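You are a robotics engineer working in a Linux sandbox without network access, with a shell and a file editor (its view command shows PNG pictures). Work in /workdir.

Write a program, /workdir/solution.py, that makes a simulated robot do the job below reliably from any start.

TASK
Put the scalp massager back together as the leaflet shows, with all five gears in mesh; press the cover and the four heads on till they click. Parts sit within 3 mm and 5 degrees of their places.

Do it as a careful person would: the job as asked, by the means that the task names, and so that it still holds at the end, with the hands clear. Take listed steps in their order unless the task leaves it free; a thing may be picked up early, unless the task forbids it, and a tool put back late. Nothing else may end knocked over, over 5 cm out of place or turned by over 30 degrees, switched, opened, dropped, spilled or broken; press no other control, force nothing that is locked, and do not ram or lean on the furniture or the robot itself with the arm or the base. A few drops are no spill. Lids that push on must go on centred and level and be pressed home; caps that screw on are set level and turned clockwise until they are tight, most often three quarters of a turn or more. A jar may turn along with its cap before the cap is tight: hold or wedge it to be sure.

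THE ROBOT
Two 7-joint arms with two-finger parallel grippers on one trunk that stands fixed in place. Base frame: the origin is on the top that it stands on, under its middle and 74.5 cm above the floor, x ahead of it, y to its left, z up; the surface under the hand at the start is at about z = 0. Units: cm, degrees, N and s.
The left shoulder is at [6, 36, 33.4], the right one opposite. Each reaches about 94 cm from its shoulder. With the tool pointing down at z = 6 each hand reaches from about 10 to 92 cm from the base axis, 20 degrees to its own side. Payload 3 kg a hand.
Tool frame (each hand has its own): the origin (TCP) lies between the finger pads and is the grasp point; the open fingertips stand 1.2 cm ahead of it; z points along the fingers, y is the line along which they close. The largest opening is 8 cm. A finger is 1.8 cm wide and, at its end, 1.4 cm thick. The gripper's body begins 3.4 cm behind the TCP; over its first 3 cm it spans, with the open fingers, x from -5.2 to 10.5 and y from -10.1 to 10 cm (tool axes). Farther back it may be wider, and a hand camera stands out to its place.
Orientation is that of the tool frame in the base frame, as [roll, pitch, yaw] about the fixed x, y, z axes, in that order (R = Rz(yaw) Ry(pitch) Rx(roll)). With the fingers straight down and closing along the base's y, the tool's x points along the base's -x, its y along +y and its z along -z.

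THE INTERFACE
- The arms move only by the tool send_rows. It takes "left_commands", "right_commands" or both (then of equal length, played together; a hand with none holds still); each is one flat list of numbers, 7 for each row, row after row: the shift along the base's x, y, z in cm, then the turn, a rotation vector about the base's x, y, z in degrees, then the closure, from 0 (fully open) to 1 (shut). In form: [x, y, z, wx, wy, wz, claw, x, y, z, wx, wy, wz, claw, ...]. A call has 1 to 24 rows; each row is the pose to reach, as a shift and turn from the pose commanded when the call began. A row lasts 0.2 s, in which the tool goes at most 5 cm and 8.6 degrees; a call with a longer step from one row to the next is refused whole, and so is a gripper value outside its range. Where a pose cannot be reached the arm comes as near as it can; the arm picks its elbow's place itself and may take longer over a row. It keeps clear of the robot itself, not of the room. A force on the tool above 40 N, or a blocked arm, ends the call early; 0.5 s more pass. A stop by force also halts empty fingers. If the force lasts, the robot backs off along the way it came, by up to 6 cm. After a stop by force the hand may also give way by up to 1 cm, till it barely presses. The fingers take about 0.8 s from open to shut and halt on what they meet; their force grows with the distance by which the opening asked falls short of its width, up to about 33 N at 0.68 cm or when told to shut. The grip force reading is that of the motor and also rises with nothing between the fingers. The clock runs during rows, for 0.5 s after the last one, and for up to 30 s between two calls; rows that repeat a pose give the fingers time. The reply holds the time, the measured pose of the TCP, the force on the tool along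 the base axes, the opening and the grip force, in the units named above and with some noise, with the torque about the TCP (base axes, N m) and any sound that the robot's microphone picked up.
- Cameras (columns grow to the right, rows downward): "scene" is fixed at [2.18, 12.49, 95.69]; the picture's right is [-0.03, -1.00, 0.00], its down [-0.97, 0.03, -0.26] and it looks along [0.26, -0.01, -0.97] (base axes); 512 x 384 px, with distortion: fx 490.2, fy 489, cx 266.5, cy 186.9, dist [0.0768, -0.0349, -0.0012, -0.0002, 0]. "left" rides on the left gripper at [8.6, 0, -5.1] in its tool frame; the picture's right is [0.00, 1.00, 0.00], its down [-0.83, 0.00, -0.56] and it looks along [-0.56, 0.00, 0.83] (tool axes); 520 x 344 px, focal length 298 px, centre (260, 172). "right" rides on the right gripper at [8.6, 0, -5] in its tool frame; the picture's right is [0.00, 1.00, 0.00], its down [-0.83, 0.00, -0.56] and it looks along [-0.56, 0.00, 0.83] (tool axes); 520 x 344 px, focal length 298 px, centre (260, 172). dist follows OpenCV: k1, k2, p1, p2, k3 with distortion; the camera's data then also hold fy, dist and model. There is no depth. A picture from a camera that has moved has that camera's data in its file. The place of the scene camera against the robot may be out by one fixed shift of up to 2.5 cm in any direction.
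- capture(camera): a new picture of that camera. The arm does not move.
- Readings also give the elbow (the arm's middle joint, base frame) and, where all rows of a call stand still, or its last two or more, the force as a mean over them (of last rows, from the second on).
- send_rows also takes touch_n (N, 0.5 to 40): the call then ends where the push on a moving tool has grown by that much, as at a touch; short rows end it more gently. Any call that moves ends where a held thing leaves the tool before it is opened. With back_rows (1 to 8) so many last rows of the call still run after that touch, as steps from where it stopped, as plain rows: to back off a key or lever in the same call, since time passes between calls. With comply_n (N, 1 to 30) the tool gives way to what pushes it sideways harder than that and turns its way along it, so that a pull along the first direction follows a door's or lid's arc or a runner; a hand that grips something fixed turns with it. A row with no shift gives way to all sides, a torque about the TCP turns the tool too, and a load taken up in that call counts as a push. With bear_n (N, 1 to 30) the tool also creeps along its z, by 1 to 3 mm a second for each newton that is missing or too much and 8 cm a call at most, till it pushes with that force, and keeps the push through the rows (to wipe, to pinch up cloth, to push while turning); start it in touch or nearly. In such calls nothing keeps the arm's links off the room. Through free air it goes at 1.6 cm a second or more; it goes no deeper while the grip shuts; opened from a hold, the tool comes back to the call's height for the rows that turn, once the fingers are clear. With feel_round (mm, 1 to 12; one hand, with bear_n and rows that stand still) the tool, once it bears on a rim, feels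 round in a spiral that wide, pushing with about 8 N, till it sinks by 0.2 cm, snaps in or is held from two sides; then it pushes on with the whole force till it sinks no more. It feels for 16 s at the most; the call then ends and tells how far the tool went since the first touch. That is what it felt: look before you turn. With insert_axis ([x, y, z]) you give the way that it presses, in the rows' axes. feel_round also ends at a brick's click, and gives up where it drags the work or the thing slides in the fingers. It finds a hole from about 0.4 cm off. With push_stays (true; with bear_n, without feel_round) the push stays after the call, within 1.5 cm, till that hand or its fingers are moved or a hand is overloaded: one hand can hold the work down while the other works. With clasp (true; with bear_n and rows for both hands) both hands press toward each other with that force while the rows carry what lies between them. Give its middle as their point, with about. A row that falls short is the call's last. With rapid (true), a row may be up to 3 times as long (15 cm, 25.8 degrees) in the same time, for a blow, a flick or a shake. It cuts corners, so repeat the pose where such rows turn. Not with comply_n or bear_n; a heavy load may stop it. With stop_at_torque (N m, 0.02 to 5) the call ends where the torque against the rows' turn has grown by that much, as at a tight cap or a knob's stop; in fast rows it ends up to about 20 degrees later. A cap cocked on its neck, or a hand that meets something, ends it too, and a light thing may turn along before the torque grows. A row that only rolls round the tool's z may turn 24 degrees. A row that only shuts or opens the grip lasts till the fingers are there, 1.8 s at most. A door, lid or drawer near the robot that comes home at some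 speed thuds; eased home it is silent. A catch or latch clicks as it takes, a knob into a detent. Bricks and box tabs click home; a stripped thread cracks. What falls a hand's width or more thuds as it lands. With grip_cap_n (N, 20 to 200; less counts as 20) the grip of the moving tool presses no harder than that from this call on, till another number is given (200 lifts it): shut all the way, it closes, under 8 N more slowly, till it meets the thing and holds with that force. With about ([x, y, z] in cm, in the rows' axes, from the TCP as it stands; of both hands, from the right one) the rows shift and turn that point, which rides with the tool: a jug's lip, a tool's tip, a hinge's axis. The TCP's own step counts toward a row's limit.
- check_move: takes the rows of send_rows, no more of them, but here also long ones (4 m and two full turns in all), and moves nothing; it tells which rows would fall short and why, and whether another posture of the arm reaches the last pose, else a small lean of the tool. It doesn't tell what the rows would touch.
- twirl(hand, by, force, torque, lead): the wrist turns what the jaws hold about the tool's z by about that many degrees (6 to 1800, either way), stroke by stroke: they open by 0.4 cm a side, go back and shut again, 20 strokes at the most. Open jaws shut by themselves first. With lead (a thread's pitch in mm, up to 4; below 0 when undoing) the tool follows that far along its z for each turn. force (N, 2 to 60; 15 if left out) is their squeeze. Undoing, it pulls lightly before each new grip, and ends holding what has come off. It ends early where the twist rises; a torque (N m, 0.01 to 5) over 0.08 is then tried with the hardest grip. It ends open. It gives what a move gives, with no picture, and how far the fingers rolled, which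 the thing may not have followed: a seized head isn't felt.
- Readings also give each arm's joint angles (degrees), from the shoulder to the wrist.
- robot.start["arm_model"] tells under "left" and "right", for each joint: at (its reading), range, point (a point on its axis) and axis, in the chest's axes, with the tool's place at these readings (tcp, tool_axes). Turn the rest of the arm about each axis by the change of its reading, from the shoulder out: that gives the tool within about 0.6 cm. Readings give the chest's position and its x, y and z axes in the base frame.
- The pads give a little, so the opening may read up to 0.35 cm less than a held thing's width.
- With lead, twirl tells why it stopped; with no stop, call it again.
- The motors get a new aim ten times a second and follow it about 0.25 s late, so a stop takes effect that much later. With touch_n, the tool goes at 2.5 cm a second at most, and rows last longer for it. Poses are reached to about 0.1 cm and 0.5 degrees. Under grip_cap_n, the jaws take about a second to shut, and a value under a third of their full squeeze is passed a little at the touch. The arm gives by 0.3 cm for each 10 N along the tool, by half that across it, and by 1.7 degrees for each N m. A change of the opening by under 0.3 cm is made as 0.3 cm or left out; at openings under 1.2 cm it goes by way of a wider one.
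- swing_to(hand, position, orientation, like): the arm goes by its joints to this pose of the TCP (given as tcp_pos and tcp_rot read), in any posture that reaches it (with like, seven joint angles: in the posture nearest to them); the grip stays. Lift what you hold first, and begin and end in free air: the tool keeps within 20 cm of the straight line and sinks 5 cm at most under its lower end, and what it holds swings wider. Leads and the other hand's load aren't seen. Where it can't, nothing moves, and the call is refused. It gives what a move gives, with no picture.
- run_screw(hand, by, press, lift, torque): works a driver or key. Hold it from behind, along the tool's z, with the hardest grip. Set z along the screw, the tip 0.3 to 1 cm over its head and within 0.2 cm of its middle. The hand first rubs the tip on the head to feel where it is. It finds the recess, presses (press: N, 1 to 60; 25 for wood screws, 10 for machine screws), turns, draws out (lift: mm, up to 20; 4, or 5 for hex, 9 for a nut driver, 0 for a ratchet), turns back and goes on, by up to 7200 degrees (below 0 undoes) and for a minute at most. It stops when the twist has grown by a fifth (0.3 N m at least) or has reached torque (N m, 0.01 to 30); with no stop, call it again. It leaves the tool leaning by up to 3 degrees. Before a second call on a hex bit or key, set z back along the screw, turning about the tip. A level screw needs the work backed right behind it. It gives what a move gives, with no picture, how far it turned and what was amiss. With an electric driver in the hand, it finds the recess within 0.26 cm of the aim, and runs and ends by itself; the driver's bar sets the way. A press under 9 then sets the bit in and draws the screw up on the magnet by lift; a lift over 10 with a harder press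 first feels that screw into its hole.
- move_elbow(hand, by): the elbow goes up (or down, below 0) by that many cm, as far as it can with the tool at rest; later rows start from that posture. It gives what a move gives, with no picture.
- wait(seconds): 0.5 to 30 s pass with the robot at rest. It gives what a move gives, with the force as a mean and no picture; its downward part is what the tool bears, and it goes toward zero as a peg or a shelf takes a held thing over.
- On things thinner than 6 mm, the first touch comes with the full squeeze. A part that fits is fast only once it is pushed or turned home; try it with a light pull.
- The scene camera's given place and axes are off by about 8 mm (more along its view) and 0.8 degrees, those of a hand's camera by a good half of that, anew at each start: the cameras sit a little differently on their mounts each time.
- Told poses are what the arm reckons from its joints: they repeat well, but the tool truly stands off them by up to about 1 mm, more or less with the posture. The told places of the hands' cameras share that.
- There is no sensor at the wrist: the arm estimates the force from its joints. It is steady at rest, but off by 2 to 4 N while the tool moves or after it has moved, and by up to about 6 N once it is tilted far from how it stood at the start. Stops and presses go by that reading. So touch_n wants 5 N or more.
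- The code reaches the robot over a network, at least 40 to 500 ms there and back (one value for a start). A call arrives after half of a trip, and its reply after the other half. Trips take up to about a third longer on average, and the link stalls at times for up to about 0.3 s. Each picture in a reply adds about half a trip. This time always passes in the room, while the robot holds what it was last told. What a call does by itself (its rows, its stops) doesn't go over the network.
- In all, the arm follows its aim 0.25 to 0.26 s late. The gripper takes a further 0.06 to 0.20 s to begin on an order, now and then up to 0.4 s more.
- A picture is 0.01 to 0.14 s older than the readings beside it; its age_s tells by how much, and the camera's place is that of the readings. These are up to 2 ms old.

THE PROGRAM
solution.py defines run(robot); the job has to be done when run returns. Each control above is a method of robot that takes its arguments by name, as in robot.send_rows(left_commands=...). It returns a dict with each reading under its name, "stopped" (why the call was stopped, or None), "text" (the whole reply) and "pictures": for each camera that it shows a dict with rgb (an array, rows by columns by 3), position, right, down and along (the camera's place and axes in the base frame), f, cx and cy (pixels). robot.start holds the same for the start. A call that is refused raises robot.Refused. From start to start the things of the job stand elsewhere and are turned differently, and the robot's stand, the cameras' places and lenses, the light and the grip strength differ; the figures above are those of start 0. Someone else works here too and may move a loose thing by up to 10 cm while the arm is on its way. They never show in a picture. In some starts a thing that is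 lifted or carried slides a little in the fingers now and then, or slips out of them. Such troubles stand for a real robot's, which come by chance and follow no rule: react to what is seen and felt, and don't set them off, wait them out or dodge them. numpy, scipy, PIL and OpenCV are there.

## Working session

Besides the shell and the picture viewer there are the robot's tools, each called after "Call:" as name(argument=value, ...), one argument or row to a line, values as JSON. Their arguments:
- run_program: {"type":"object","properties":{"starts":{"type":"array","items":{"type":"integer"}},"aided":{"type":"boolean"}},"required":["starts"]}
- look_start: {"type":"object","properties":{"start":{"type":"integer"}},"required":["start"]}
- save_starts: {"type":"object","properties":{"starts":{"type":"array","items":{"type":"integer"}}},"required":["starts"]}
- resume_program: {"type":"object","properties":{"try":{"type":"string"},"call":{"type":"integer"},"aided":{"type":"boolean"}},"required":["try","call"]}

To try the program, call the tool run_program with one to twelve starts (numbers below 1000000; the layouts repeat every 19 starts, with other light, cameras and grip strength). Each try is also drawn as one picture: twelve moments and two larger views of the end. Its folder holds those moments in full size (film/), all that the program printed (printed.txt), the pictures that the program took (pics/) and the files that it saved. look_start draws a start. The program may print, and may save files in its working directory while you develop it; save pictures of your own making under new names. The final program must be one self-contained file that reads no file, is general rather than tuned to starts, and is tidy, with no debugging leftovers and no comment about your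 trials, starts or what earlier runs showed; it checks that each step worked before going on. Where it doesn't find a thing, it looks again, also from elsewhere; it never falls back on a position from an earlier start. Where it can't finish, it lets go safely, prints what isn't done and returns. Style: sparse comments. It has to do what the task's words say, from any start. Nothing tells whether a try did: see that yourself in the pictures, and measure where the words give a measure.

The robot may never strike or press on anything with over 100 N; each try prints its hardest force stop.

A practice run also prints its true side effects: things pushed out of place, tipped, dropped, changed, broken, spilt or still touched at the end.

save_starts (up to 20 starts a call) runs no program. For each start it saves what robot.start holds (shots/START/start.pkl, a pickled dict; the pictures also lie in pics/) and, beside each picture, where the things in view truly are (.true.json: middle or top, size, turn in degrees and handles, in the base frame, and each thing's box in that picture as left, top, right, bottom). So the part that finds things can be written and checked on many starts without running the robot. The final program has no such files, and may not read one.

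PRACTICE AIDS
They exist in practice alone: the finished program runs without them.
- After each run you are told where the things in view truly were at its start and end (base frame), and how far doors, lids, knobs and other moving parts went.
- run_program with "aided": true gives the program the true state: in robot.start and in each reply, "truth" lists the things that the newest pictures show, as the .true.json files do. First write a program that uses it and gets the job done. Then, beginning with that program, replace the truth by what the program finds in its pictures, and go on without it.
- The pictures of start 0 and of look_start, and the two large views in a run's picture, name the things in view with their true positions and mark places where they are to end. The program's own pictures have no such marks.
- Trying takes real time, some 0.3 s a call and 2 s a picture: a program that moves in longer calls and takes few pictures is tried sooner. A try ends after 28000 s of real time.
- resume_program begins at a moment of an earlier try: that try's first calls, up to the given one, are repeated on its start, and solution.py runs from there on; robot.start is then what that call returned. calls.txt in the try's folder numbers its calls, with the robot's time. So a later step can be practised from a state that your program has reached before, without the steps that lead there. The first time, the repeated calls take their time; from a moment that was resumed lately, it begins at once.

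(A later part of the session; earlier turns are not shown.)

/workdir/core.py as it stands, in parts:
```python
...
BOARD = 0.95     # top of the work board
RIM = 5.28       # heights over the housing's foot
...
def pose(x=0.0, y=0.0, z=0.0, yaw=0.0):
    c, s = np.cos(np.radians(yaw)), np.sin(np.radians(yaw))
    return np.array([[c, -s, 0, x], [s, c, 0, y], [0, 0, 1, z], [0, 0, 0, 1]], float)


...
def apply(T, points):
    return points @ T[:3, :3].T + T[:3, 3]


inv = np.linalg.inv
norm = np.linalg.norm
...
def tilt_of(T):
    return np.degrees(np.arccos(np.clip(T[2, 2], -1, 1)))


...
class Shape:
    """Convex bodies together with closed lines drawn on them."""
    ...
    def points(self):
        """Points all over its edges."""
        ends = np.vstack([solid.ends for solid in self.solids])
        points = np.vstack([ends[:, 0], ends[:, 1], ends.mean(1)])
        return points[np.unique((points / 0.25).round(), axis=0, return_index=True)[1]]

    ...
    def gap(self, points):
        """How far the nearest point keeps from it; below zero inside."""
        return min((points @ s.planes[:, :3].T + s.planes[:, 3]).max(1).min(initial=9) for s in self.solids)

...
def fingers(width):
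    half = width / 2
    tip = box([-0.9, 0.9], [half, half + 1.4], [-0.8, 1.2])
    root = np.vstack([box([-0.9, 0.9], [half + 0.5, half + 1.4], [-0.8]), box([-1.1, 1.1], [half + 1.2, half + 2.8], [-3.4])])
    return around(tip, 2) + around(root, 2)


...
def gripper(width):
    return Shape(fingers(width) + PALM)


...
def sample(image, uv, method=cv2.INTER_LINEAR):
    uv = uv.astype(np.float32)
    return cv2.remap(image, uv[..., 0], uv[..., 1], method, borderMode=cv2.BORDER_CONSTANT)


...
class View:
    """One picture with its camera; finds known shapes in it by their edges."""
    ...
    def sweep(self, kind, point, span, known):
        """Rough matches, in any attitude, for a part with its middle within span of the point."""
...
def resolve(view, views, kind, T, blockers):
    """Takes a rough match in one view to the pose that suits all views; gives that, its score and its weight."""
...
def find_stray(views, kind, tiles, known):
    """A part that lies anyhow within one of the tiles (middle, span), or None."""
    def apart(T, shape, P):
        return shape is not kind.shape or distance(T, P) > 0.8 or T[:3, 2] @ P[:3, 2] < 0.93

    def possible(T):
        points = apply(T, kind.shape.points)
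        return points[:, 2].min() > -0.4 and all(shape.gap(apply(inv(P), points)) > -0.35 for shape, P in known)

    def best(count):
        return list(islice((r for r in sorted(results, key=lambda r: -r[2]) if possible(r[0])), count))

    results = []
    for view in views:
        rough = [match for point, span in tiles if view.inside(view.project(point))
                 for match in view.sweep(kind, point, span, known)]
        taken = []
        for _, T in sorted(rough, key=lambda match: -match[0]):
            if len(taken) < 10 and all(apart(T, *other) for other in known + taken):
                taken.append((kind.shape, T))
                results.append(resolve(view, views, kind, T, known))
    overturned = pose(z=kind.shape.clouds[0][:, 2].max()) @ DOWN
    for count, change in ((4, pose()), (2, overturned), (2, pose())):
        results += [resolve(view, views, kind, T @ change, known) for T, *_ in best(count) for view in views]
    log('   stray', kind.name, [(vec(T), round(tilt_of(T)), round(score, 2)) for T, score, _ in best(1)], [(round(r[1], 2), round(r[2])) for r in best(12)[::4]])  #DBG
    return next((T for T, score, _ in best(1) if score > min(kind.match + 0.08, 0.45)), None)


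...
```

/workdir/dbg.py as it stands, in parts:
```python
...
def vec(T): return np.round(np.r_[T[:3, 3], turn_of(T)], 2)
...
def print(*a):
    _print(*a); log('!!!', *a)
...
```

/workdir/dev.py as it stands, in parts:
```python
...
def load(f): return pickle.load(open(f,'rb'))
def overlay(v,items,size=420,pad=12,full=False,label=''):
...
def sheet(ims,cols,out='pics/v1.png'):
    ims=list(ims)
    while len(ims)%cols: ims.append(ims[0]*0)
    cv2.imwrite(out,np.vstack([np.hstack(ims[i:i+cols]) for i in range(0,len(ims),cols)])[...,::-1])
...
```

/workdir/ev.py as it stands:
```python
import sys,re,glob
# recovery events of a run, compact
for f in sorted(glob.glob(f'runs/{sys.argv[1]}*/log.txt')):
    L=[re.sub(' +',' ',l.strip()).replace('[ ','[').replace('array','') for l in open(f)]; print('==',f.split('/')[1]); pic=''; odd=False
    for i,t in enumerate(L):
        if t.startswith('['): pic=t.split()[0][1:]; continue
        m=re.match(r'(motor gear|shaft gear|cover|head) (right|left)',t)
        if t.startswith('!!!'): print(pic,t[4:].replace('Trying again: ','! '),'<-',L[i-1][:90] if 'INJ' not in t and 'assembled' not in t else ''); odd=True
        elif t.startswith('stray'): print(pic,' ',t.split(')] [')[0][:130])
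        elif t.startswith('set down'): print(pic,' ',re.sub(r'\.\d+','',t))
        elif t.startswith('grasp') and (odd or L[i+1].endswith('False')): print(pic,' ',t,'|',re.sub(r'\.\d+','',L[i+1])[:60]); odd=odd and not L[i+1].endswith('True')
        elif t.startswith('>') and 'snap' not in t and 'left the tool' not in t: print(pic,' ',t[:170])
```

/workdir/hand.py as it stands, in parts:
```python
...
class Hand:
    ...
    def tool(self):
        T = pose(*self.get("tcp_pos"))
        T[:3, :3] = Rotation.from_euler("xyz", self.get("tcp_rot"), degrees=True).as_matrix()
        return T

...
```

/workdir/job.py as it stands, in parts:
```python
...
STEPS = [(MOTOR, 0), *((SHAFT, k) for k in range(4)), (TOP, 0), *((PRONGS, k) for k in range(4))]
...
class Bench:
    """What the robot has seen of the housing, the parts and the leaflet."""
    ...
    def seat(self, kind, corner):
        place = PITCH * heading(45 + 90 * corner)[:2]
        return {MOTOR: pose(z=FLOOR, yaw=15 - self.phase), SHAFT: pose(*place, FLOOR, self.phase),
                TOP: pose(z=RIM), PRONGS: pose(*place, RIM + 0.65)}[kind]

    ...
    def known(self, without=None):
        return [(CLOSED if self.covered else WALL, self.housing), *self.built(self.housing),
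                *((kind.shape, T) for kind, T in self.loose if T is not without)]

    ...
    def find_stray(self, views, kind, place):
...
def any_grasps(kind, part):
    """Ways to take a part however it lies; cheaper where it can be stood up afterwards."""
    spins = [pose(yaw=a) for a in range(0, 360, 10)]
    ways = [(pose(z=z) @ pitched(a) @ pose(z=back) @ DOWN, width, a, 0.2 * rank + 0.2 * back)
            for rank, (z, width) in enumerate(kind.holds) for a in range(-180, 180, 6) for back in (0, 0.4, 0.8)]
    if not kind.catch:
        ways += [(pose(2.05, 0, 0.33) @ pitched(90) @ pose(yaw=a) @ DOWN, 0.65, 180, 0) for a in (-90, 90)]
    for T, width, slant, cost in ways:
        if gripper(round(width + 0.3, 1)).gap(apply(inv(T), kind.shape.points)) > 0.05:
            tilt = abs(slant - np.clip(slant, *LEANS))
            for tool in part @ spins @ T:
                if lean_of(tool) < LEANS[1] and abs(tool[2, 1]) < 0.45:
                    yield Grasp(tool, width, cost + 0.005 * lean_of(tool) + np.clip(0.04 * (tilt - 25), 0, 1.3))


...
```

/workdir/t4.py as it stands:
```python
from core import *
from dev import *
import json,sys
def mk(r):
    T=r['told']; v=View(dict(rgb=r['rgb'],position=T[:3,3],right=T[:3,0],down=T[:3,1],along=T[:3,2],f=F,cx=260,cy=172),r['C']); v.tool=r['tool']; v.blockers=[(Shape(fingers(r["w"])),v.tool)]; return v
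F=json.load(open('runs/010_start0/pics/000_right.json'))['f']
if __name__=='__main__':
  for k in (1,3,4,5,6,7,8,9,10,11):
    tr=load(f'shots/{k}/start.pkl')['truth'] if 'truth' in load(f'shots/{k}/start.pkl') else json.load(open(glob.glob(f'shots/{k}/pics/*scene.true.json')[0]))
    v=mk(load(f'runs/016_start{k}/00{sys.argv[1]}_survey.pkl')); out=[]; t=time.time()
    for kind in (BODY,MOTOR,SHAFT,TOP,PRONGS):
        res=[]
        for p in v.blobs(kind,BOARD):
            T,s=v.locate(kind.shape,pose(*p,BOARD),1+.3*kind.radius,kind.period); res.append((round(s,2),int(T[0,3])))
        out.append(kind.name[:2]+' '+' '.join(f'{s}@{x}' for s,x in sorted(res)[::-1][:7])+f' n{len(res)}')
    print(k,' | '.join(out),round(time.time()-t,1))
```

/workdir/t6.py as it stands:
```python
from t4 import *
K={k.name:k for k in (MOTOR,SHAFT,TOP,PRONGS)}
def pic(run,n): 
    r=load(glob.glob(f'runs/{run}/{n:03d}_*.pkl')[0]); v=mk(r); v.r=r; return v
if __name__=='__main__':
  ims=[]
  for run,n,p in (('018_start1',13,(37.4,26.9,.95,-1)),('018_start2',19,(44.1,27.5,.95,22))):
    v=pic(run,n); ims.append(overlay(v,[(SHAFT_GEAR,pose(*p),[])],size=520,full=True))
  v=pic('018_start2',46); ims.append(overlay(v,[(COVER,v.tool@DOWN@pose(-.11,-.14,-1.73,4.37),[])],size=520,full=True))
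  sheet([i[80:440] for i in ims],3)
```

```bash
cd /workdir && python3 ev.py 024
```

```text
== 024_start11
41 ! INJECTED cover 5 at 3.3. <- 
47   stray cover [(([35.49, 7.86, 4.56, 44.98, 4.59, 11.03]), 45, 0.82
47   grasp right 167 1 gap 1.97 cost -1.94 w 1.88 yaw 102 lean 9 rel 36 | cover right [35 7 4 44 4 11] False
49   > right 308.4 at [35.66 6.81 6.18] for [35.59 6.82 5.56] w 3.84 []
49   set down [40. 35. 1. 0. 0. 120] tilt 0 lean 36 yaw 210 w 1
53   grasp right 15 1 gap 5.86 cost -1.95 w 1.88 yaw 31 lean 0 rel 0 | cover right [40 35 0 0. -0. 30] True
80 ! INJECTED head 9 at 7.3. <- 
81   grasp right 275 1 gap 1.77 cost -1.61 w 2.62 yaw 95 lean 24 rel 24 | head right [31 4 0 -0. -0. 4] False
83   set down [33. 30 1. -0. -0. 90] tilt 0 lean 24 yaw 180 w 2
84   grasp right 14 1 gap 1.92 cost -1.95 w 2.62 yaw 136 lean 0 rel 0 | head right [32 30 0 0. -0. 0] True
94 The massager is assembled. <- 
== 024_start4
32 ! the shaft gear slipped out of the fingers. <- > right 138.1 at [37.26 36.13 12.46] for [37.32 36.22 12.39] w 0.0 ['stopped in row 7 (rig
36   grasp right 35 1 gap 4.75 cost -1.98 w 1.3 yaw 134 lean 0 rel 0 | shaft gear right [37 36 0 -0. -0. 4] True
48 ! INJECTED cover 5 at 0.0. <- 
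54   stray cover [(([45.87, 14.85, 7.01, 154.28, -10.43, -71.79]), 129, 0.63
54 ! neither hand can get at a cover. <- stray cover [(([45.87, 14.85, 7.01, 154.28, -10.43, -71.79]), 129, 0.63)] [(0.63, 17), (0.
60   stray cover [(([45.42, 15.19, 7.52, 149.06, -24.59, -68.49]), 129, 0.63
60 ! neither hand can get at a cover. <- stray cover [(([45.42, 15.19, 7.52, 149.06, -24.59, -68.49]), 129, 0.63)] [(0.63, 17), (0.
66   stray cover [(([45.3 , 15.27, 7.53, 90.66, -99.37, -36.21]), 130, 0.64
66 ! neither hand can get at a cover. <- stray cover [(([45.3 , 15.27, 7.53, 90.66, -99.37, -36.21]), 130, 0.64)] [(0.64, 18), (0.5
72   stray cover [(([30.63, 15.09, 6.34, -0.1 , 0.41, -172.81]), 0, 0.84
72   grasp right 255 1 gap 0.67 cost -1.25 w 1.88 yaw 97 lean 0 rel 0 | cover right [30 15 6 -0 0 -172] False
74   set down [34. 36. 1. -0. 0. 179] tilt 0 lean 0 yaw 90 w 1
78   grasp right 15 1 gap 5.65 cost -1.99 w 1.88 yaw 0 lean 0 rel 0 | cover right [33 36 0 0. 0. -0] True
98   > right 622.6 at [33.04 -4.34 2.64] for [33.08 -4.3 2.55] w 2.52 ['stopped in row 1 (right hand): the force on the tool passed its limit at 40 N (the readings are from af
105 ! INJECTED head 9 at 2.9. <- 
106   grasp right 12 1 gap 2.82 cost -1.83 w 2.62 yaw 61 lean 0 rel 0 | head right [33 -0 0 -0. -0. 16] True
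115 The massager is assembled. <- 
== 024_start7
41 ! INJECTED cover 5 at 5.3. <- 
47   stray cover [(([35.41, 8.78, 5.01, 32.47, 45.38, -66.37]), 52, 0.8
47   grasp right 168 1 gap 1.6 cost -1.78 w 1.88 yaw 108 lean 4 rel 48 | cover right [35 8 5 32 45 -66] False
49   set down [42. 32. 1 -0 0 29] tilt 1 lean 48 yaw 210 w 1
53   grasp right 13 1 gap 3.44 cost -1.95 w 1.88 yaw 30 lean 0 rel 0 | cover right [41 32 0 0. -0. 30] True
62 ! INJECTED head 6 at 7.4. <- 
64   grasp right 11 1 gap 0.21 cost -0.09 w 2.62 yaw -26 lean 30 rel 30 | head right [38 11 0 0. 0. -6] False
65 ! the head is not where it was. <- found [37.4 11.41 0.95 0. 0. 15.92] 0.24 moved [-0.7 -0.05 -0. 0. 0. 22.31]
66   grasp right 170 1 gap 1.37 cost -1.2 w 2.62 yaw 133 lean 24 rel 24 | head right [38 8 0 0. -0. 32] False
67 ! the head is not where it was. <- found [39.59 7.79 0.95 0. -0. 65.02] -0.08 moved [0.29 -1.41 -0. -0. 0. 32.18]
73   grasp right 131 1 gap 1.52 cost -1.28 w 2.62 yaw 104 lean 24 rel 24 | head right [36 7 0 -0. 0. -36] False
74 ! the head is not where it was. <- found [37.4 6.46 0.95 -0. 0. -14.3 ] -0.04 moved [1.42 -0.28 -0. 0. 0. 21.74]
80   grasp right 67 1 gap 0.59 cost -0.75 w 2.35 yaw 111 lean 12 rel 12 | head right [33 7 0 0. 0. -9] False
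81 ! the head is not where it was. <- found [33.29 6.69 0.95 0. 0. -20.42] 0.05 moved [0.33 -0.84 0. -0. 0. -10.98]
90   stray head [] []
90   stray head [(([33.73, 10.56, 7.78, 112.78, 64.19, 21.27]), 128, 0.45
90   grasp right 26 1 gap 0.26 cost 0.4 w 2.62 yaw 132 lean 42 rel 90 | head right [33 10 7 112 64 21] False
91 ! the head is not where it was. <- found [33.46 11.05 7.78 106.3 72.74 14.87] 0.16 moved [0.25 -0.29 -0.41 0.1 -1.03 -9.96]
100   stray head [(([34.11, 10.17, 6.61, 0.42, -0.46, -175.19]), 0, 0.69
100   grasp right 1507 1 gap 3.93 cost -1.29 w 2.35 yaw 95 lean 30 rel 30 | head right [34 10 6 0 -0 -175] False
102   set down [30 30 1. 0. 0. 149] tilt 0 lean 30 yaw 60 w 2
103   grasp right 5 1 gap 2.11 cost -2.0 w 2.62 yaw 48 lean 0 rel 0 | head right [26 2 0 -0. -0. 3] True
130 The massager is assembled. <- 
== 024_start9
8 ! the motor gear slipped out of the fingers. <- > right 39.1 at [24.26 25.99 8.67] for [24.34 26. 10.15] w 0.0 ['stopped in row 4 (right h
9   grasp right 35 4 gap 0.15 cost -0.29 w 1.4 yaw 99 lean 0 rel 0 | motor gear right [24 26 0 -0. 0. 9] True
45 ! INJECTED cover 5 at 7.8. <- 
51   stray cover [(([36.57, 8.4 , 4.22, 35.62, 10.28, 5.8 ]), 37, 0.86
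51   grasp right 280 1 gap 2.06 cost -1.93 w 1.88 yaw 106 lean 13 rel 24 | cover right [36 8 4 35 10 5 ] False
53   > right 317.8 at [36.97 7.52 5.8 ] for [36.96 7.65 5.32] w 3.86 []
53   set down [35. 36. 1. 0. 0. 110] tilt 0 lean 24 yaw 210 w 1
57   grasp right 15 1 gap 3.88 cost -1.97 w 1.88 yaw 23 lean 0 rel 0 | cover right [34 35 0 -0. 0. 22] True
78 ! INJECTED head 8 at 0.0. <- 
84   stray head [(([29.63, 12.76, 7.6 , -12.07, 50.9 , 38.29]), 51, 0.67
84   grasp right 141 1 gap 0.23 cost -0.33 w 2.62 yaw 224 lean 14 rel 54 | head right [29 12 7 -12 50 38] False
86   set down [32 -0 1 -1. 11 -10] tilt 12 lean 42 yaw 180 w 2
87   grasp right 15 1 gap 2.11 cost -1.86 w 2.62 yaw 124 lean 0 rel 0 | head right [32 -0 0 -0. -0. -11 ] True
102 The massager is assembled. <- 
```

```bash
cd /workdir && grep -B9 -A12 'passed its limit' runs/024_start4/log.txt | cut -c1-260 | sed 's/  */ /g'; grep -n -B3 -A2 ' 622\.' runs/024_start4/calls.txt | cut -c1-250; grep -l 'passed its limit' runs/0[12]*/log.txt
```

```text
 [96 insert t=610.0]
 housing [30.7 15. 0.95 0. -0. 11.01] 0.7
 inspect [ 0.05 0.03 0.08 -0.69 -0.06 -0.54] 0.69 head 1
 grasp right 15 1 gap 2.11 cost -1.93 w 2.62 yaw 22 lean 0 rel 0
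head right [ 33.04 -4.15 0.95 -0. -0. -23.12] True
 [97 fetch t=614.8]
 found [ 33.08 -4.31 0.95 0. -0. -21.79] 0.57 moved [ 0.1 -0.13 -0. 0. -0. 1.33]
 [98 fetch t=619.2]
 found [ 33.04 -4.35 0.95 0. 0. -22.49] 0.65 moved [-0.02 -0.04 -0. -0. 0. -0.71]
 > right 622.6 at [33.04 -4.34 2.64] for [33.08 -4.3 2.55] w 2.52 ['stopped in row 1 (right hand): the force on the tool passed its limit at 40 N (the readings are from after the stop); the commande']
 [99 fetch t=622.6]
 held [ -0.05 0.1 -1.64 -0. -0. -44.83] 0.54 w 2.52
 [100 hover t=627.9]
 held [ -0.06 0.1 -1.64 -0. -0. -44.62] 0.67 w 2.52
 housing [30.64 15.01 0.95 0. -0. 11.63] 0.79
 hover 4.9 off [ 0.17 -0.06 -0.09 0.23 0.09 -0.54] gap 0.77
 [101 hover t=629.9]
 held [ -0.06 0.1 -1.64 -0. -0. -44.34] 0.64 w 2.52
 housing [30.6 14.98 0.95 0. -0. 11.48] 0.68
 hover 1.5 off [ 0.15 -0.01 0. 0.23 0.06 0.37] gap 0.77
 down 1.1
 down 0.69
350-350 619.2 s send_rows
351-351 619.3 s capture
352-352 621.6 s send_rows
353:353 622.6 s send_rows
354:354 622.7 s capture
355-355 625.5 s send_rows
356-356 627.9 s send_rows
runs/023_start4/log.txt
runs/024_start4/log.txt
```

```bash
cd /workdir && python3 - <<'E'
def rep(a,b):
    global s
    assert s.count(a)==1,(s.count(a),a)
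    s=s.replace(a,b)
s=open('core.py').read()
rep('''        points = apply(T, kind.shape.points)
        return points[:, 2].min() > -0.4 and all(shape.gap(apply(inv(P), points)) > -0.35 for shape, P in known)
''','''        points = apply(T, np.vstack([*kind.shape.clouds, *(solid.middle for solid in kind.shape.solids)]))
        ceiling = 10 if norm(T[:2, 3] - known[0][1][:2, 3]) < 7 + kind.radius else BOARD + 0.5
        return -0.4 < points[:, 2].min() < ceiling and all(shape.gap(apply(inv(P), points)) > -0.35 for shape, P in known)
''')
rep('''    """A part that lies anyhow within one of the tiles (middle, span), or None."""''','''    """A part that lies anyhow within one of the tiles (middle, span), or None. The first known thing is the housing."""''')
open('core.py','w').write(s)
s=open('job.py').read()
rep('''        if gripper(round(width + 0.3, 1)).gap(apply(inv(T), kind.shape.points)) > 0.05:
''','''        jaws = gripper(round(width + 0.3, 1))
        if min(jaws.gap(apply(inv(T), kind.shape.points)), kind.shape.gap(apply(T, jaws.points))) > 0.05:
''')
open('job.py','w').write(s)
E
grep -n 'circle t\|stray\|^survey' runs/024_start7/log.txt | sed -n '25,60p' | cut -c1-150 | grep -B8 -A3 'stray' | head -30
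cat > t17.py <<'E'
from t6 import *
import core,importlib
src=open('core.py').read()+open('hand.py').read()+open('job.py').read()
G={'__name__':'x'}; import types; m=types.ModuleType('x'); sys.modules['x']=m; exec(src,m.__dict__); G=m.__dict__
G['vec']=lambda T: vec(T).round(1); G['log']=print
def view(run,n):
    r=load(glob.glob(f'runs/{run}/{n:03d}_*.pkl')[0]); T=r['told']
    v=m.View(dict(rgb=r['rgb'],position=T[:3,3],right=T[:3,0],down=T[:3,1],along=T[:3,2],f=F,cx=260,cy=172),r['C']); v.tool=r['tool']; v.blockers=[(m.Shape(m.fingers(r["w"])),v.tool)]; return v
def bench(H,n):
    b=m.Bench(); b.housing=pose(*H[:2],BOARD,H[2]); b.leaflet=b.housing@pose(19.6)
    for st in m.STEPS[:n]: b.fitted[st]=b.seat(*st)
    return b
if __name__=='__main__':
  ims=[]
  for run,ns,H,n,kind in (('024_start4',(52,53,54),(30.63,15.09,7.2),5,m.TOP),('024_start7',(88,89,90),(32.7,15.1,5),6,m.PRONGS)):
    views=[view(run,n_) for n_ in ns]; b=bench(H,n); t=time.time()
    b.find_stray(views,kind,b.housing[:3,3]); print(time.time()-t)
    ims+=[overlay(v,[(k.shape,T,b.known(T)) for k,T in b.loose],size=400,full=True) [60:340] for v in views]
  sheet(ims,3)
E
export OMP_NUM_THREADS=1 OPENBLAS_NUM_THREADS=1; python3 t17.py
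```

```text
254:survey [32.85 14.95  0.95 -0.   -0.    4.88] leaflet [52.57 15.79  0.95  0.    0.    2.47] [('h', 26.5, -4.8), ('h', 33.5, -4.5), ('h', 26.2, 2.2)
256:survey [32.85 14.95  0.95 -0.   -0.    4.88] leaflet [52.57 15.79  0.95  0.    0.    2.47] [('h', 26.5, -4.8), ('h', 33.5, -4.5), ('h', 26.2, 2.2)
257:  [85 circle t=544.7]
258:  [86 circle t=549.4]
259:  [87 circle t=554.1]
260:  [88 circle t=563.9]
261:  [89 circle t=568.5]
262:  [90 circle t=573.3]
263:   stray head [] []
264:   stray head [(array([ 33.73,  10.56,   7.78, 112.78,  64.19,  21.27]), 128, 0.45)] [(0.45, 9), (0.43, 8), (0.21, 6)]
273:survey [32.87 14.96  0.95 -0.   -0.    5.1 ] leaflet [52.57 15.79  0.95  0.    0.    2.47] [('h', 33.5, -4.5), ('h', 26.5, -4.8), ('h', 26.2, 2.2)
275:survey [32.87 14.96  0.95 -0.   -0.    5.1 ] leaflet [52.57 15.79  0.95  0.    0.    2.47] [('h', 33.5, -4.5), ('h', 26.5, -4.8), ('h', 26.2, 2.2)
277:survey [32.87 14.96  0.95 -0.   -0.    5.1 ] leaflet [52.57 15.79  0.95  0.    0.    2.47] [('h', 33.5, -4.5), ('h', 26.5, -4.8), ('h', 26.2, 2.2)
278:  [95 circle t=629.1]
279:  [96 circle t=633.8]
280:  [97 circle t=638.6]
281:  [98 circle t=648.3]
282:  [99 circle t=653.0]
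283:  [100 circle t=657.7]
284:   stray head [(array([  34.11,   10.17,    6.61,    0.42,   -0.46, -175.19]), 0, 0.69)] [(0.69, 18), (0.69, 18), (0.69, 18)]
295:survey [32.84 14.93  0.95  0.   -0.    4.73] leaflet [52.57 15.79  0.95  0.    0.    2.47] [('h', 30.1, 31.0), ('h', 33.5, -4.5), ('h', 26.5, -4.8
387:  [128 circle t=914.4]
388:  [129 circle t=919.1]
   stray cover [(array([46.7, 12.8,  5.3, 16. , 49.7, 46.8]), 51, 0.59)] [(0.59, 17), (0.59, 16), (0.53, 13)]
42.2099449634552
   stray head [(array([  34.1,   10.2,    6.6,   -0.4,   -0.2, -175. ]), 0, 0.7)] [(0.7, 19), (0.7, 19), (0.7, 19)]
20.09152340888977
```

View /workdir/pics/v1.png

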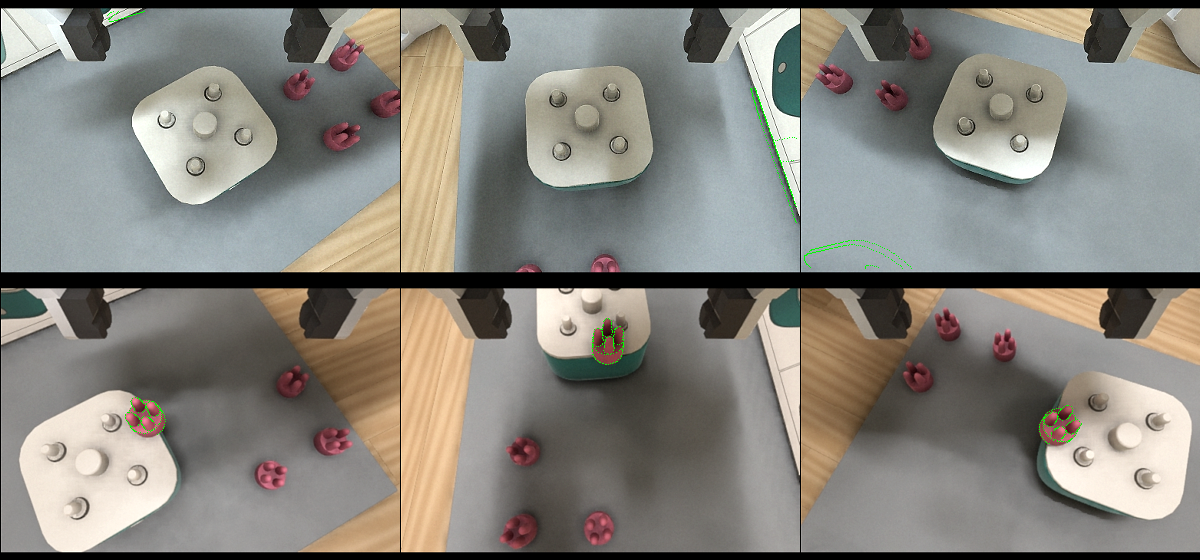

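```bash
cd /workdir && cat > t18.py <<'E'
from t17 import *
for ns,place in (((88,89,90),[33.3,6.7,.95]),((88,89,90),[31,6.7,13]),((85,86,87),[32.85,14.95,.95])):
    views=[view('024_start7',n_) for n_ in ns]; b=bench((32.85,14.95,4.88),6); t=time.time()
    b.find_stray(views,m.PRONGS,np.array(place)); print(time.time()-t)
    print([v.tool[:3,3].round(1) for v in views])
T=pose(34.11,10.17,6.61,-175)
for v in views:
    for z in (RIM+.4+1.3,):
        p=apply(b.housing,np.array([2.43,-2.43,z])); r=v.sweep(m.PRONGS,p,2.7,b.known())
        print([(round(s,2),round(tilt_of(R))) for s,R in r[:12]])
    print(m.resolve(v,views,m.PRONGS,T,b.known())[1:])
E
export OMP_NUM_THREADS=1 OPENBLAS_NUM_THREADS=1; python3 t18.py 2>&1 | sed 's/np.float32//g; s/np.float64//g'
```

```text
   stray head [(array([34.1, 10.2,  6.6,  0.1,  0.3, 95. ]), 0, 0.71)] [(0.71, 19), (0.71, 19), (0.71, 19)]
34.58588671684265
[array([33.8,  5.6, 17. ]), array([33.7,  5.5, 16.9]), array([33.8,  5.5, 17. ])]
   stray head [(array([34.1, 10.2,  6.6,  0.1,  0.3, 95. ]), 0, 0.71)] [(0.71, 19), (0.71, 19), (0.71, 19)]
38.67254590988159
[array([33.8,  5.6, 17. ]), array([33.7,  5.5, 16.9]), array([33.8,  5.5, 17. ])]
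   stray head [(array([ 33.7,  10.6,   7.8, 113.2,  62.1,  21.5]), 128, 0.44)] [(0.44, 9), (0.42, 8), (0.22, 6)]
26.363523483276367
[array([32.9, 14.9, 17. ]), array([32.7, 14.8, 16.9]), array([32.9, 14.8, 17. ])]
[((0.37), 147), ((0.36), 104), ((0.36), 151), ((0.36), 144), ((0.35), 151), ((0.35), 155), ((0.35), 144), ((0.35), 129), ((0.35), 155), ((0.35), 158), ((0.35), 151), ((0.35), 144)]
(0.6152239272653065, (12.071565145485595))
[((0.39), 170), ((0.39), 171), ((0.38), 166), ((0.38), 169), ((0.38), 169), ((0.37), 169), ((0.37), 170), ((0.37), 171), ((0.37), 171), ((0.37), 165), ((0.37), 168), ((0.37), 171)]
(0.6148262693897688, (12.063762534537892))
[((0.44), 152), ((0.43), 147), ((0.43), 148), ((0.43), 148), ((0.42), 147), ((0.42), 146), ((0.42), 151), ((0.42), 147), ((0.42), 150), ((0.42), 152), ((0.42), 146), ((0.42), 156)]
(0.6143958923622943, (12.117781132806275))
```

```bash
cd /workdir && cat > t18.py <<'E'
from t17 import *
views=[view('024_start7',n_) for n_ in (88,89,90)]; b=bench((32.85,14.95,4.88),6)
b.loose=[(m.PRONGS,pose(*p,BOARD)) for p in ((26.5,-4.8),(33.5,-4.5),(26.2,2.2))]
b.find_stray(views,m.PRONGS,np.array([33.8,5.5,10.]))
views=[view('024_start7',n_) for n_ in (85,86,87)]
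T=pose(34.11,10.17,6.61,-175)
sheet([overlay(v,[(m.HEAD,T,b.known())],size=400,pad=60) for v in views],3)
E
export OMP_NUM_THREADS=1 OPENBLAS_NUM_THREADS=1; python3 t18.py 2>&1 | sed 's/np.float32//g; s/np.float64//g'; sed -n 245,264p runs/024_start7/log.txt | cut -c1-220
```

```text
   stray head [(array([  34.1,   10.2,    6.6,   -0.4,   -0.3, -175. ]), 0, 0.7)] [(0.7, 19), (0.7, 19), (0.7, 19)]
head right [33.1   7.57  0.95  0.    0.   -9.44] False
  [81 fetch t=529.1]
   found [ 33.29   6.69   0.95   0.     0.   -20.42] 0.05 moved [  0.33  -0.84   0.    -0.     0.   -10.98]
!!! Trying again: the head is not where it was.
  [82 lookouts t=535.1]
   find_housing [32.86 14.93  0.95 -0.   -0.    5.02] 0.88
   housing [32.85 14.95  0.95 -0.   -0.    4.88] 0.8
survey [32.85 14.95  0.95 -0.   -0.    4.88] leaflet [52.57 15.79  0.95  0.    0.    2.47] [('h', 26.5, -4.8), ('h', 33.5, -4.5), ('h', 26.2, 2.2)]
  [83 lookouts t=538.8]
survey [32.85 14.95  0.95 -0.   -0.    4.88] leaflet [52.57 15.79  0.95  0.    0.    2.47] [('h', 26.5, -4.8), ('h', 33.5, -4.5), ('h', 26.2, 2.2)]
  [84 lookouts t=542.0]
survey [32.85 14.95  0.95 -0.   -0.    4.88] leaflet [52.57 15.79  0.95  0.    0.    2.47] [('h', 26.5, -4.8), ('h', 33.5, -4.5), ('h', 26.2, 2.2)]
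  [85 circle t=544.7]
  [86 circle t=549.4]
  [87 circle t=554.1]
  [88 circle t=563.9]
  [89 circle t=568.5]
  [90 circle t=573.3]
   stray head [] []
   stray head [(array([ 33.73,  10.56,   7.78, 112.78,  64.19,  21.27]), 128, 0.45)] [(0.45, 9), (0.43, 8), (0.21, 6)]
```

View /workdir/pics/v1.png

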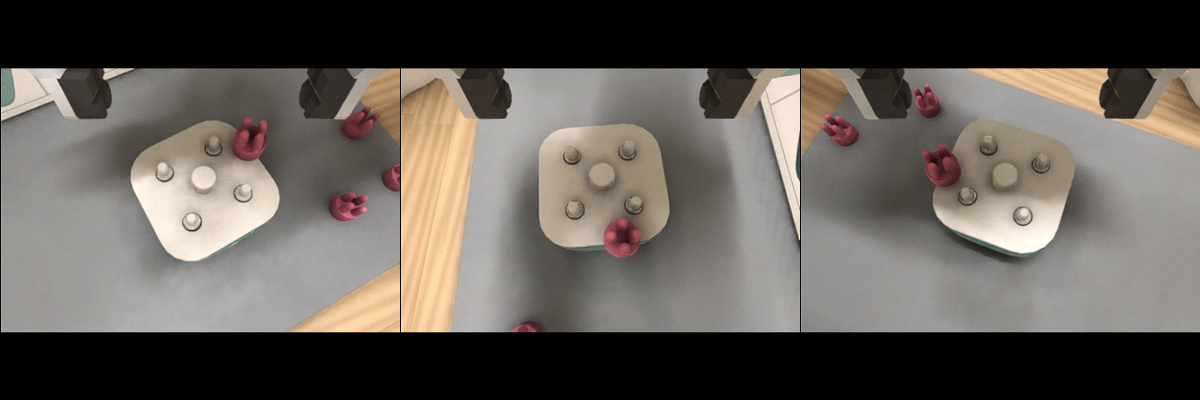

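```bash
cd /workdir && cat > t18.py <<'E'
from t17 import *
import types
old=types.ModuleType('o'); sys.modules['o']=old; exec(open('runs/024_start7/solution.py').read().split('import pickle, sys')[0],old.__dict__) if glob.glob('runs/024_start7/solution.py') else print('no copy')
views=[view('024_start7',n_) for n_ in (85,86,87)]; b=bench((32.85,14.95,4.88),6)
T=pose(34.11,10.17,6.61,-175)
for v in views:
    for x,y in ((2.43,-2.43),(2.43,-7.3)):
        p=apply(b.housing,np.array([x,y,RIM+.4+1.3])); r=v.sweep(m.PRONGS,p,2.7,b.known())
        print([(round(float(s),2),round(tilt_of(R))) for s,R in r[:30:3]])
    print(m.resolve(v,views,m.PRONGS,T,b.known())[1:])
E
ls runs/024_start7 | grep -v pkl; export OMP_NUM_THREADS=1 OPENBLAS_NUM_THREADS=1; python3 t18.py 2>&1 | sed 's/np.float32//g; s/np.float64//g'; grep -n 'head right\|stray\|!!!' runs/024_start7/log.txt | sed -n '8,22p' | cut -c1-120;  python3 - <<'E'
import pickle,glob
for n in range(81,101):
    f=glob.glob(f'/workdir/runs/024_start7/{n:03d}_*')[0]; print(f[-16:],pickle.load(open(f,'rb'))['tool'][:3,3].round(1),end='; ')
E
```

```text
calls.txt
film
film.png
log.txt
pics
printed.txt
solution.py
[(0.52, 140), (0.51, 143), (0.51, 143), (0.5, 151), (0.49, 116), (0.49, 151), (0.48, 158), (0.48, 153), (0.48, 158), (0.48, 166)]
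[(0.56, 104), (0.54, 144), (0.53, 149), (0.52, 145), (0.52, 141), (0.52, 141), (0.52, 146), (0.52, 148), (0.51, 144), (0.51, 141)]
(0.6002288008474551, (15.291115854476947))
[(0.67, 166), (0.66, 167), (0.66, 165), (0.66, 167), (0.66, 170), (0.66, 165), (0.65, 165), (0.65, 165), (0.65, 165), (0.65, 165)]
[(0.43, 167), (0.42, 169), (0.42, 170), (0.41, 166), (0.41, 173), (0.41, 169), (0.41, 176), (0.41, 177), (0.41, 169), (0.41, 170)]
(0.6020768482747159, (15.338195746802864))
[(0.57, 155), (0.57, 150), (0.56, 158), (0.56, 156), (0.56, 149), (0.56, 158), (0.56, 146), (0.56, 155), (0.56, 148), (0.55, 149)]
[(0.48, 122), (0.44, 108), (0.42, 111), (0.42, 124), (0.42, 121), (0.4, 142), (0.4, 124), (0.4, 127), (0.39, 109), (0.39, 137)]
(0.6002275707046271, (15.291084515999895))
216:!!! Trying again: the head is not where it was.
229:head right [ 36.41   7.52   0.95  -0.     0.   -36.04] False
232:!!! Trying again: the head is not where it was.
245:head right [33.1   7.57  0.95  0.    0.   -9.44] False
248:!!! Trying again: the head is not where it was.
263:   stray head [] []
264:   stray head [(array([ 33.73,  10.56,   7.78, 112.78,  64.19,  21.27]), 128, 0.45)] [(0.45, 9), (0.43, 8), (0.21, 6
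266:head right [ 33.73  10.56   7.78 112.78  64.19  21.27] False
269:!!! Trying again: the head is not where it was.
284:   stray head [(array([  34.11,   10.17,    6.61,    0.42,   -0.46, -175.19]), 0, 0.69)] [(0.69, 18), (0.69, 18), (0
286:head right [  34.11   10.17    6.61    0.42   -0.46 -175.19] False
297:head right [26.15  2.22  0.95 -0.   -0.    3.48] True
319:head right [ 30.14  31.01   0.95   0.    -0.   -29.57] True
342:head right [ 33.48  -4.51   0.95  -0.    -0.   -27.36] True
365:head right [26.47 -4.8   0.95 -0.   -0.   22.09] True
t7/081_fetch.pkl [33.7  5.6 13. ]; 082_lookouts.pkl [22. 15. 28.]; 083_lookouts.pkl [25.  2. 28.]; 084_lookouts.pkl [34.1 15.  27.9]; 7/085_circle.pkl [32.9 14.9 17. ]; 7/086_circle.pkl [32.7 14.8 16.9]; 7/087_circle.pkl [32.9 14.8 17. ]; 7/088_circle.pkl [33.8  5.6 17. ]; 7/089_circle.pkl [33.7  5.5 16.9]; 7/090_circle.pkl [33.8  5.5 17. ]; t7/091_fetch.pkl [35.8  5.1 13. ]; 092_lookouts.pkl [22. 15. 28.]; 093_lookouts.pkl [25.   1.9 28. ]; 094_lookouts.pkl [34. 15. 28.]; 7/095_circle.pkl [32.9 14.9 17. ]; 7/096_circle.pkl [32.8 14.9 16.9]; 7/097_circle.pkl [32.8 14.9 17. ]; 7/098_circle.pkl [36.   5.1 17. ]; 7/099_circle.pkl [35.9  5.  16.9]; 7/100_circle.pkl [36.   4.9 17. ]; 
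```

```bash
cd /workdir && cat > t18.py <<'E'
import t17
from t17 import *
import types
old=types.ModuleType('o'); sys.modules['o']=old; exec(open('runs/024_start7/solution.py').read().split('import pickle, sys')[0],old.__dict__)
old.log=print; old.vec=lambda T: vec(T).round(1); t17.m=old
views=[view('024_start7',n_) for n_ in (88,89,90)]; b=bench((32.85,14.95,4.88),6)
b.loose=[(old.PRONGS,pose(*p,BOARD)) for p in ((26.5,-4.8),(33.5,-4.5),(26.2,2.2))]
r0=old.resolve
def res(*a):
    r=r0(*a); print(vec(r[0])[:3].round(1),round(tilt_of(r[0])),round(r[1],2),end=' | '); return r
old.resolve=res
b.find_stray(views,old.PRONGS,np.array([33.7,5.6,13.]))
E
export OMP_NUM_THREADS=1 OPENBLAS_NUM_THREADS=1; python3 t18.py 2>&1 | sed 's/np.float32//g; s/np.float64//g' | cut -c1-1500
```

```text
[35.7 10.3  4.3] 169 0.36 | [35.2 10.4  4.8] 152 0.21 | [35.5 10.3  4.2] 146 0.34 | [33.2 -3.9  2.9] 149 0.38 | [33.8 -3.9  2.7] 149 0.55 | [26.5 -4.2  2. ] 114 0.24 | [26.8 -4.6  2.7] 159 0.38 | [26.3  2.5  2.3] 154 0.43 | [26.2  2.5  2.4] 149 0.39 | [33.9 10.   7.6] 118 0.26 | [34.1  9.6  7.7] 122 0.52 | [34.1 10.2  6.6] 0 0.71 | [33.6 -5.   1.6] 172 0.21 | [26.4  1.8  2.3] 140 0.28 | [26.6  2.2  2.3] 147 0.31 | [27.  -4.3  2.9] 160 0.39 | [33.4 -4.6  2.4] 164 0.4 | [26.2  2.   2.5] 163 0.46 | [26.7 -4.7  2.4] 166 0.38 | [26.9 -4.4  2.2] 144 0.0 | [32.7 10.3  2. ] 139 0.4 | [34.4 10.1  7.7] 161 0.62 | [33.4 10.2  4.8] 171 0.27 | [34.1 10.2  6.6] 0 0.7 | [34.  -4.1  1.5] 121 0.23 | [33.9 -4.4  1.8] 159 0.34 | [33.5 -4.3  2.2] 151 0.0 | [27.  -4.2  2.2] 111 0.33 | [33.6 10.2  5.4] 171 0.26 | [33.5 10.5  6.4] 151 0.17 | [34.1 10.2  6.6] 0 0.71 | [34.1 10.2  6.6] 0 0.71 | [34.1 10.2  6.6] 0 0.71 | [34.1 10.2  6.6] 0 0.7 | [34.1 10.2  6.6] 0 0.7 | [34.1 10.2  6.6] 0 0.7 | [34.1 10.2  7.9] 178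 0.64 | [34.1 10.2  7.9] 177 0.65 | [34.1 10.2  7.9] 177 0.65 | [34.1 10.2  7.9] 178 0.64 | [34.1 10.2  7.9] 177 0.65 | [34.1 10.2  7.9] 178 0.64 | [34.1 10.2  6.6] 0 0.71 | [34.1 10.2  6.6] 0 0.71 | [34.1 10.2  6.6] 0 0.71 | [34.1 10.2  6.6] 0 0.71 | [34.1 10.2  6.6] 0 0.71 | [34.1 10.2  6.6] 0 0.71 |    stray head [(array([34.1, 10.2,  6.6,  0.1,  0.4, 95. ]), 0, 0.71)] [(0.71, 19), (0.71, 19), (0.71, 19)]
```

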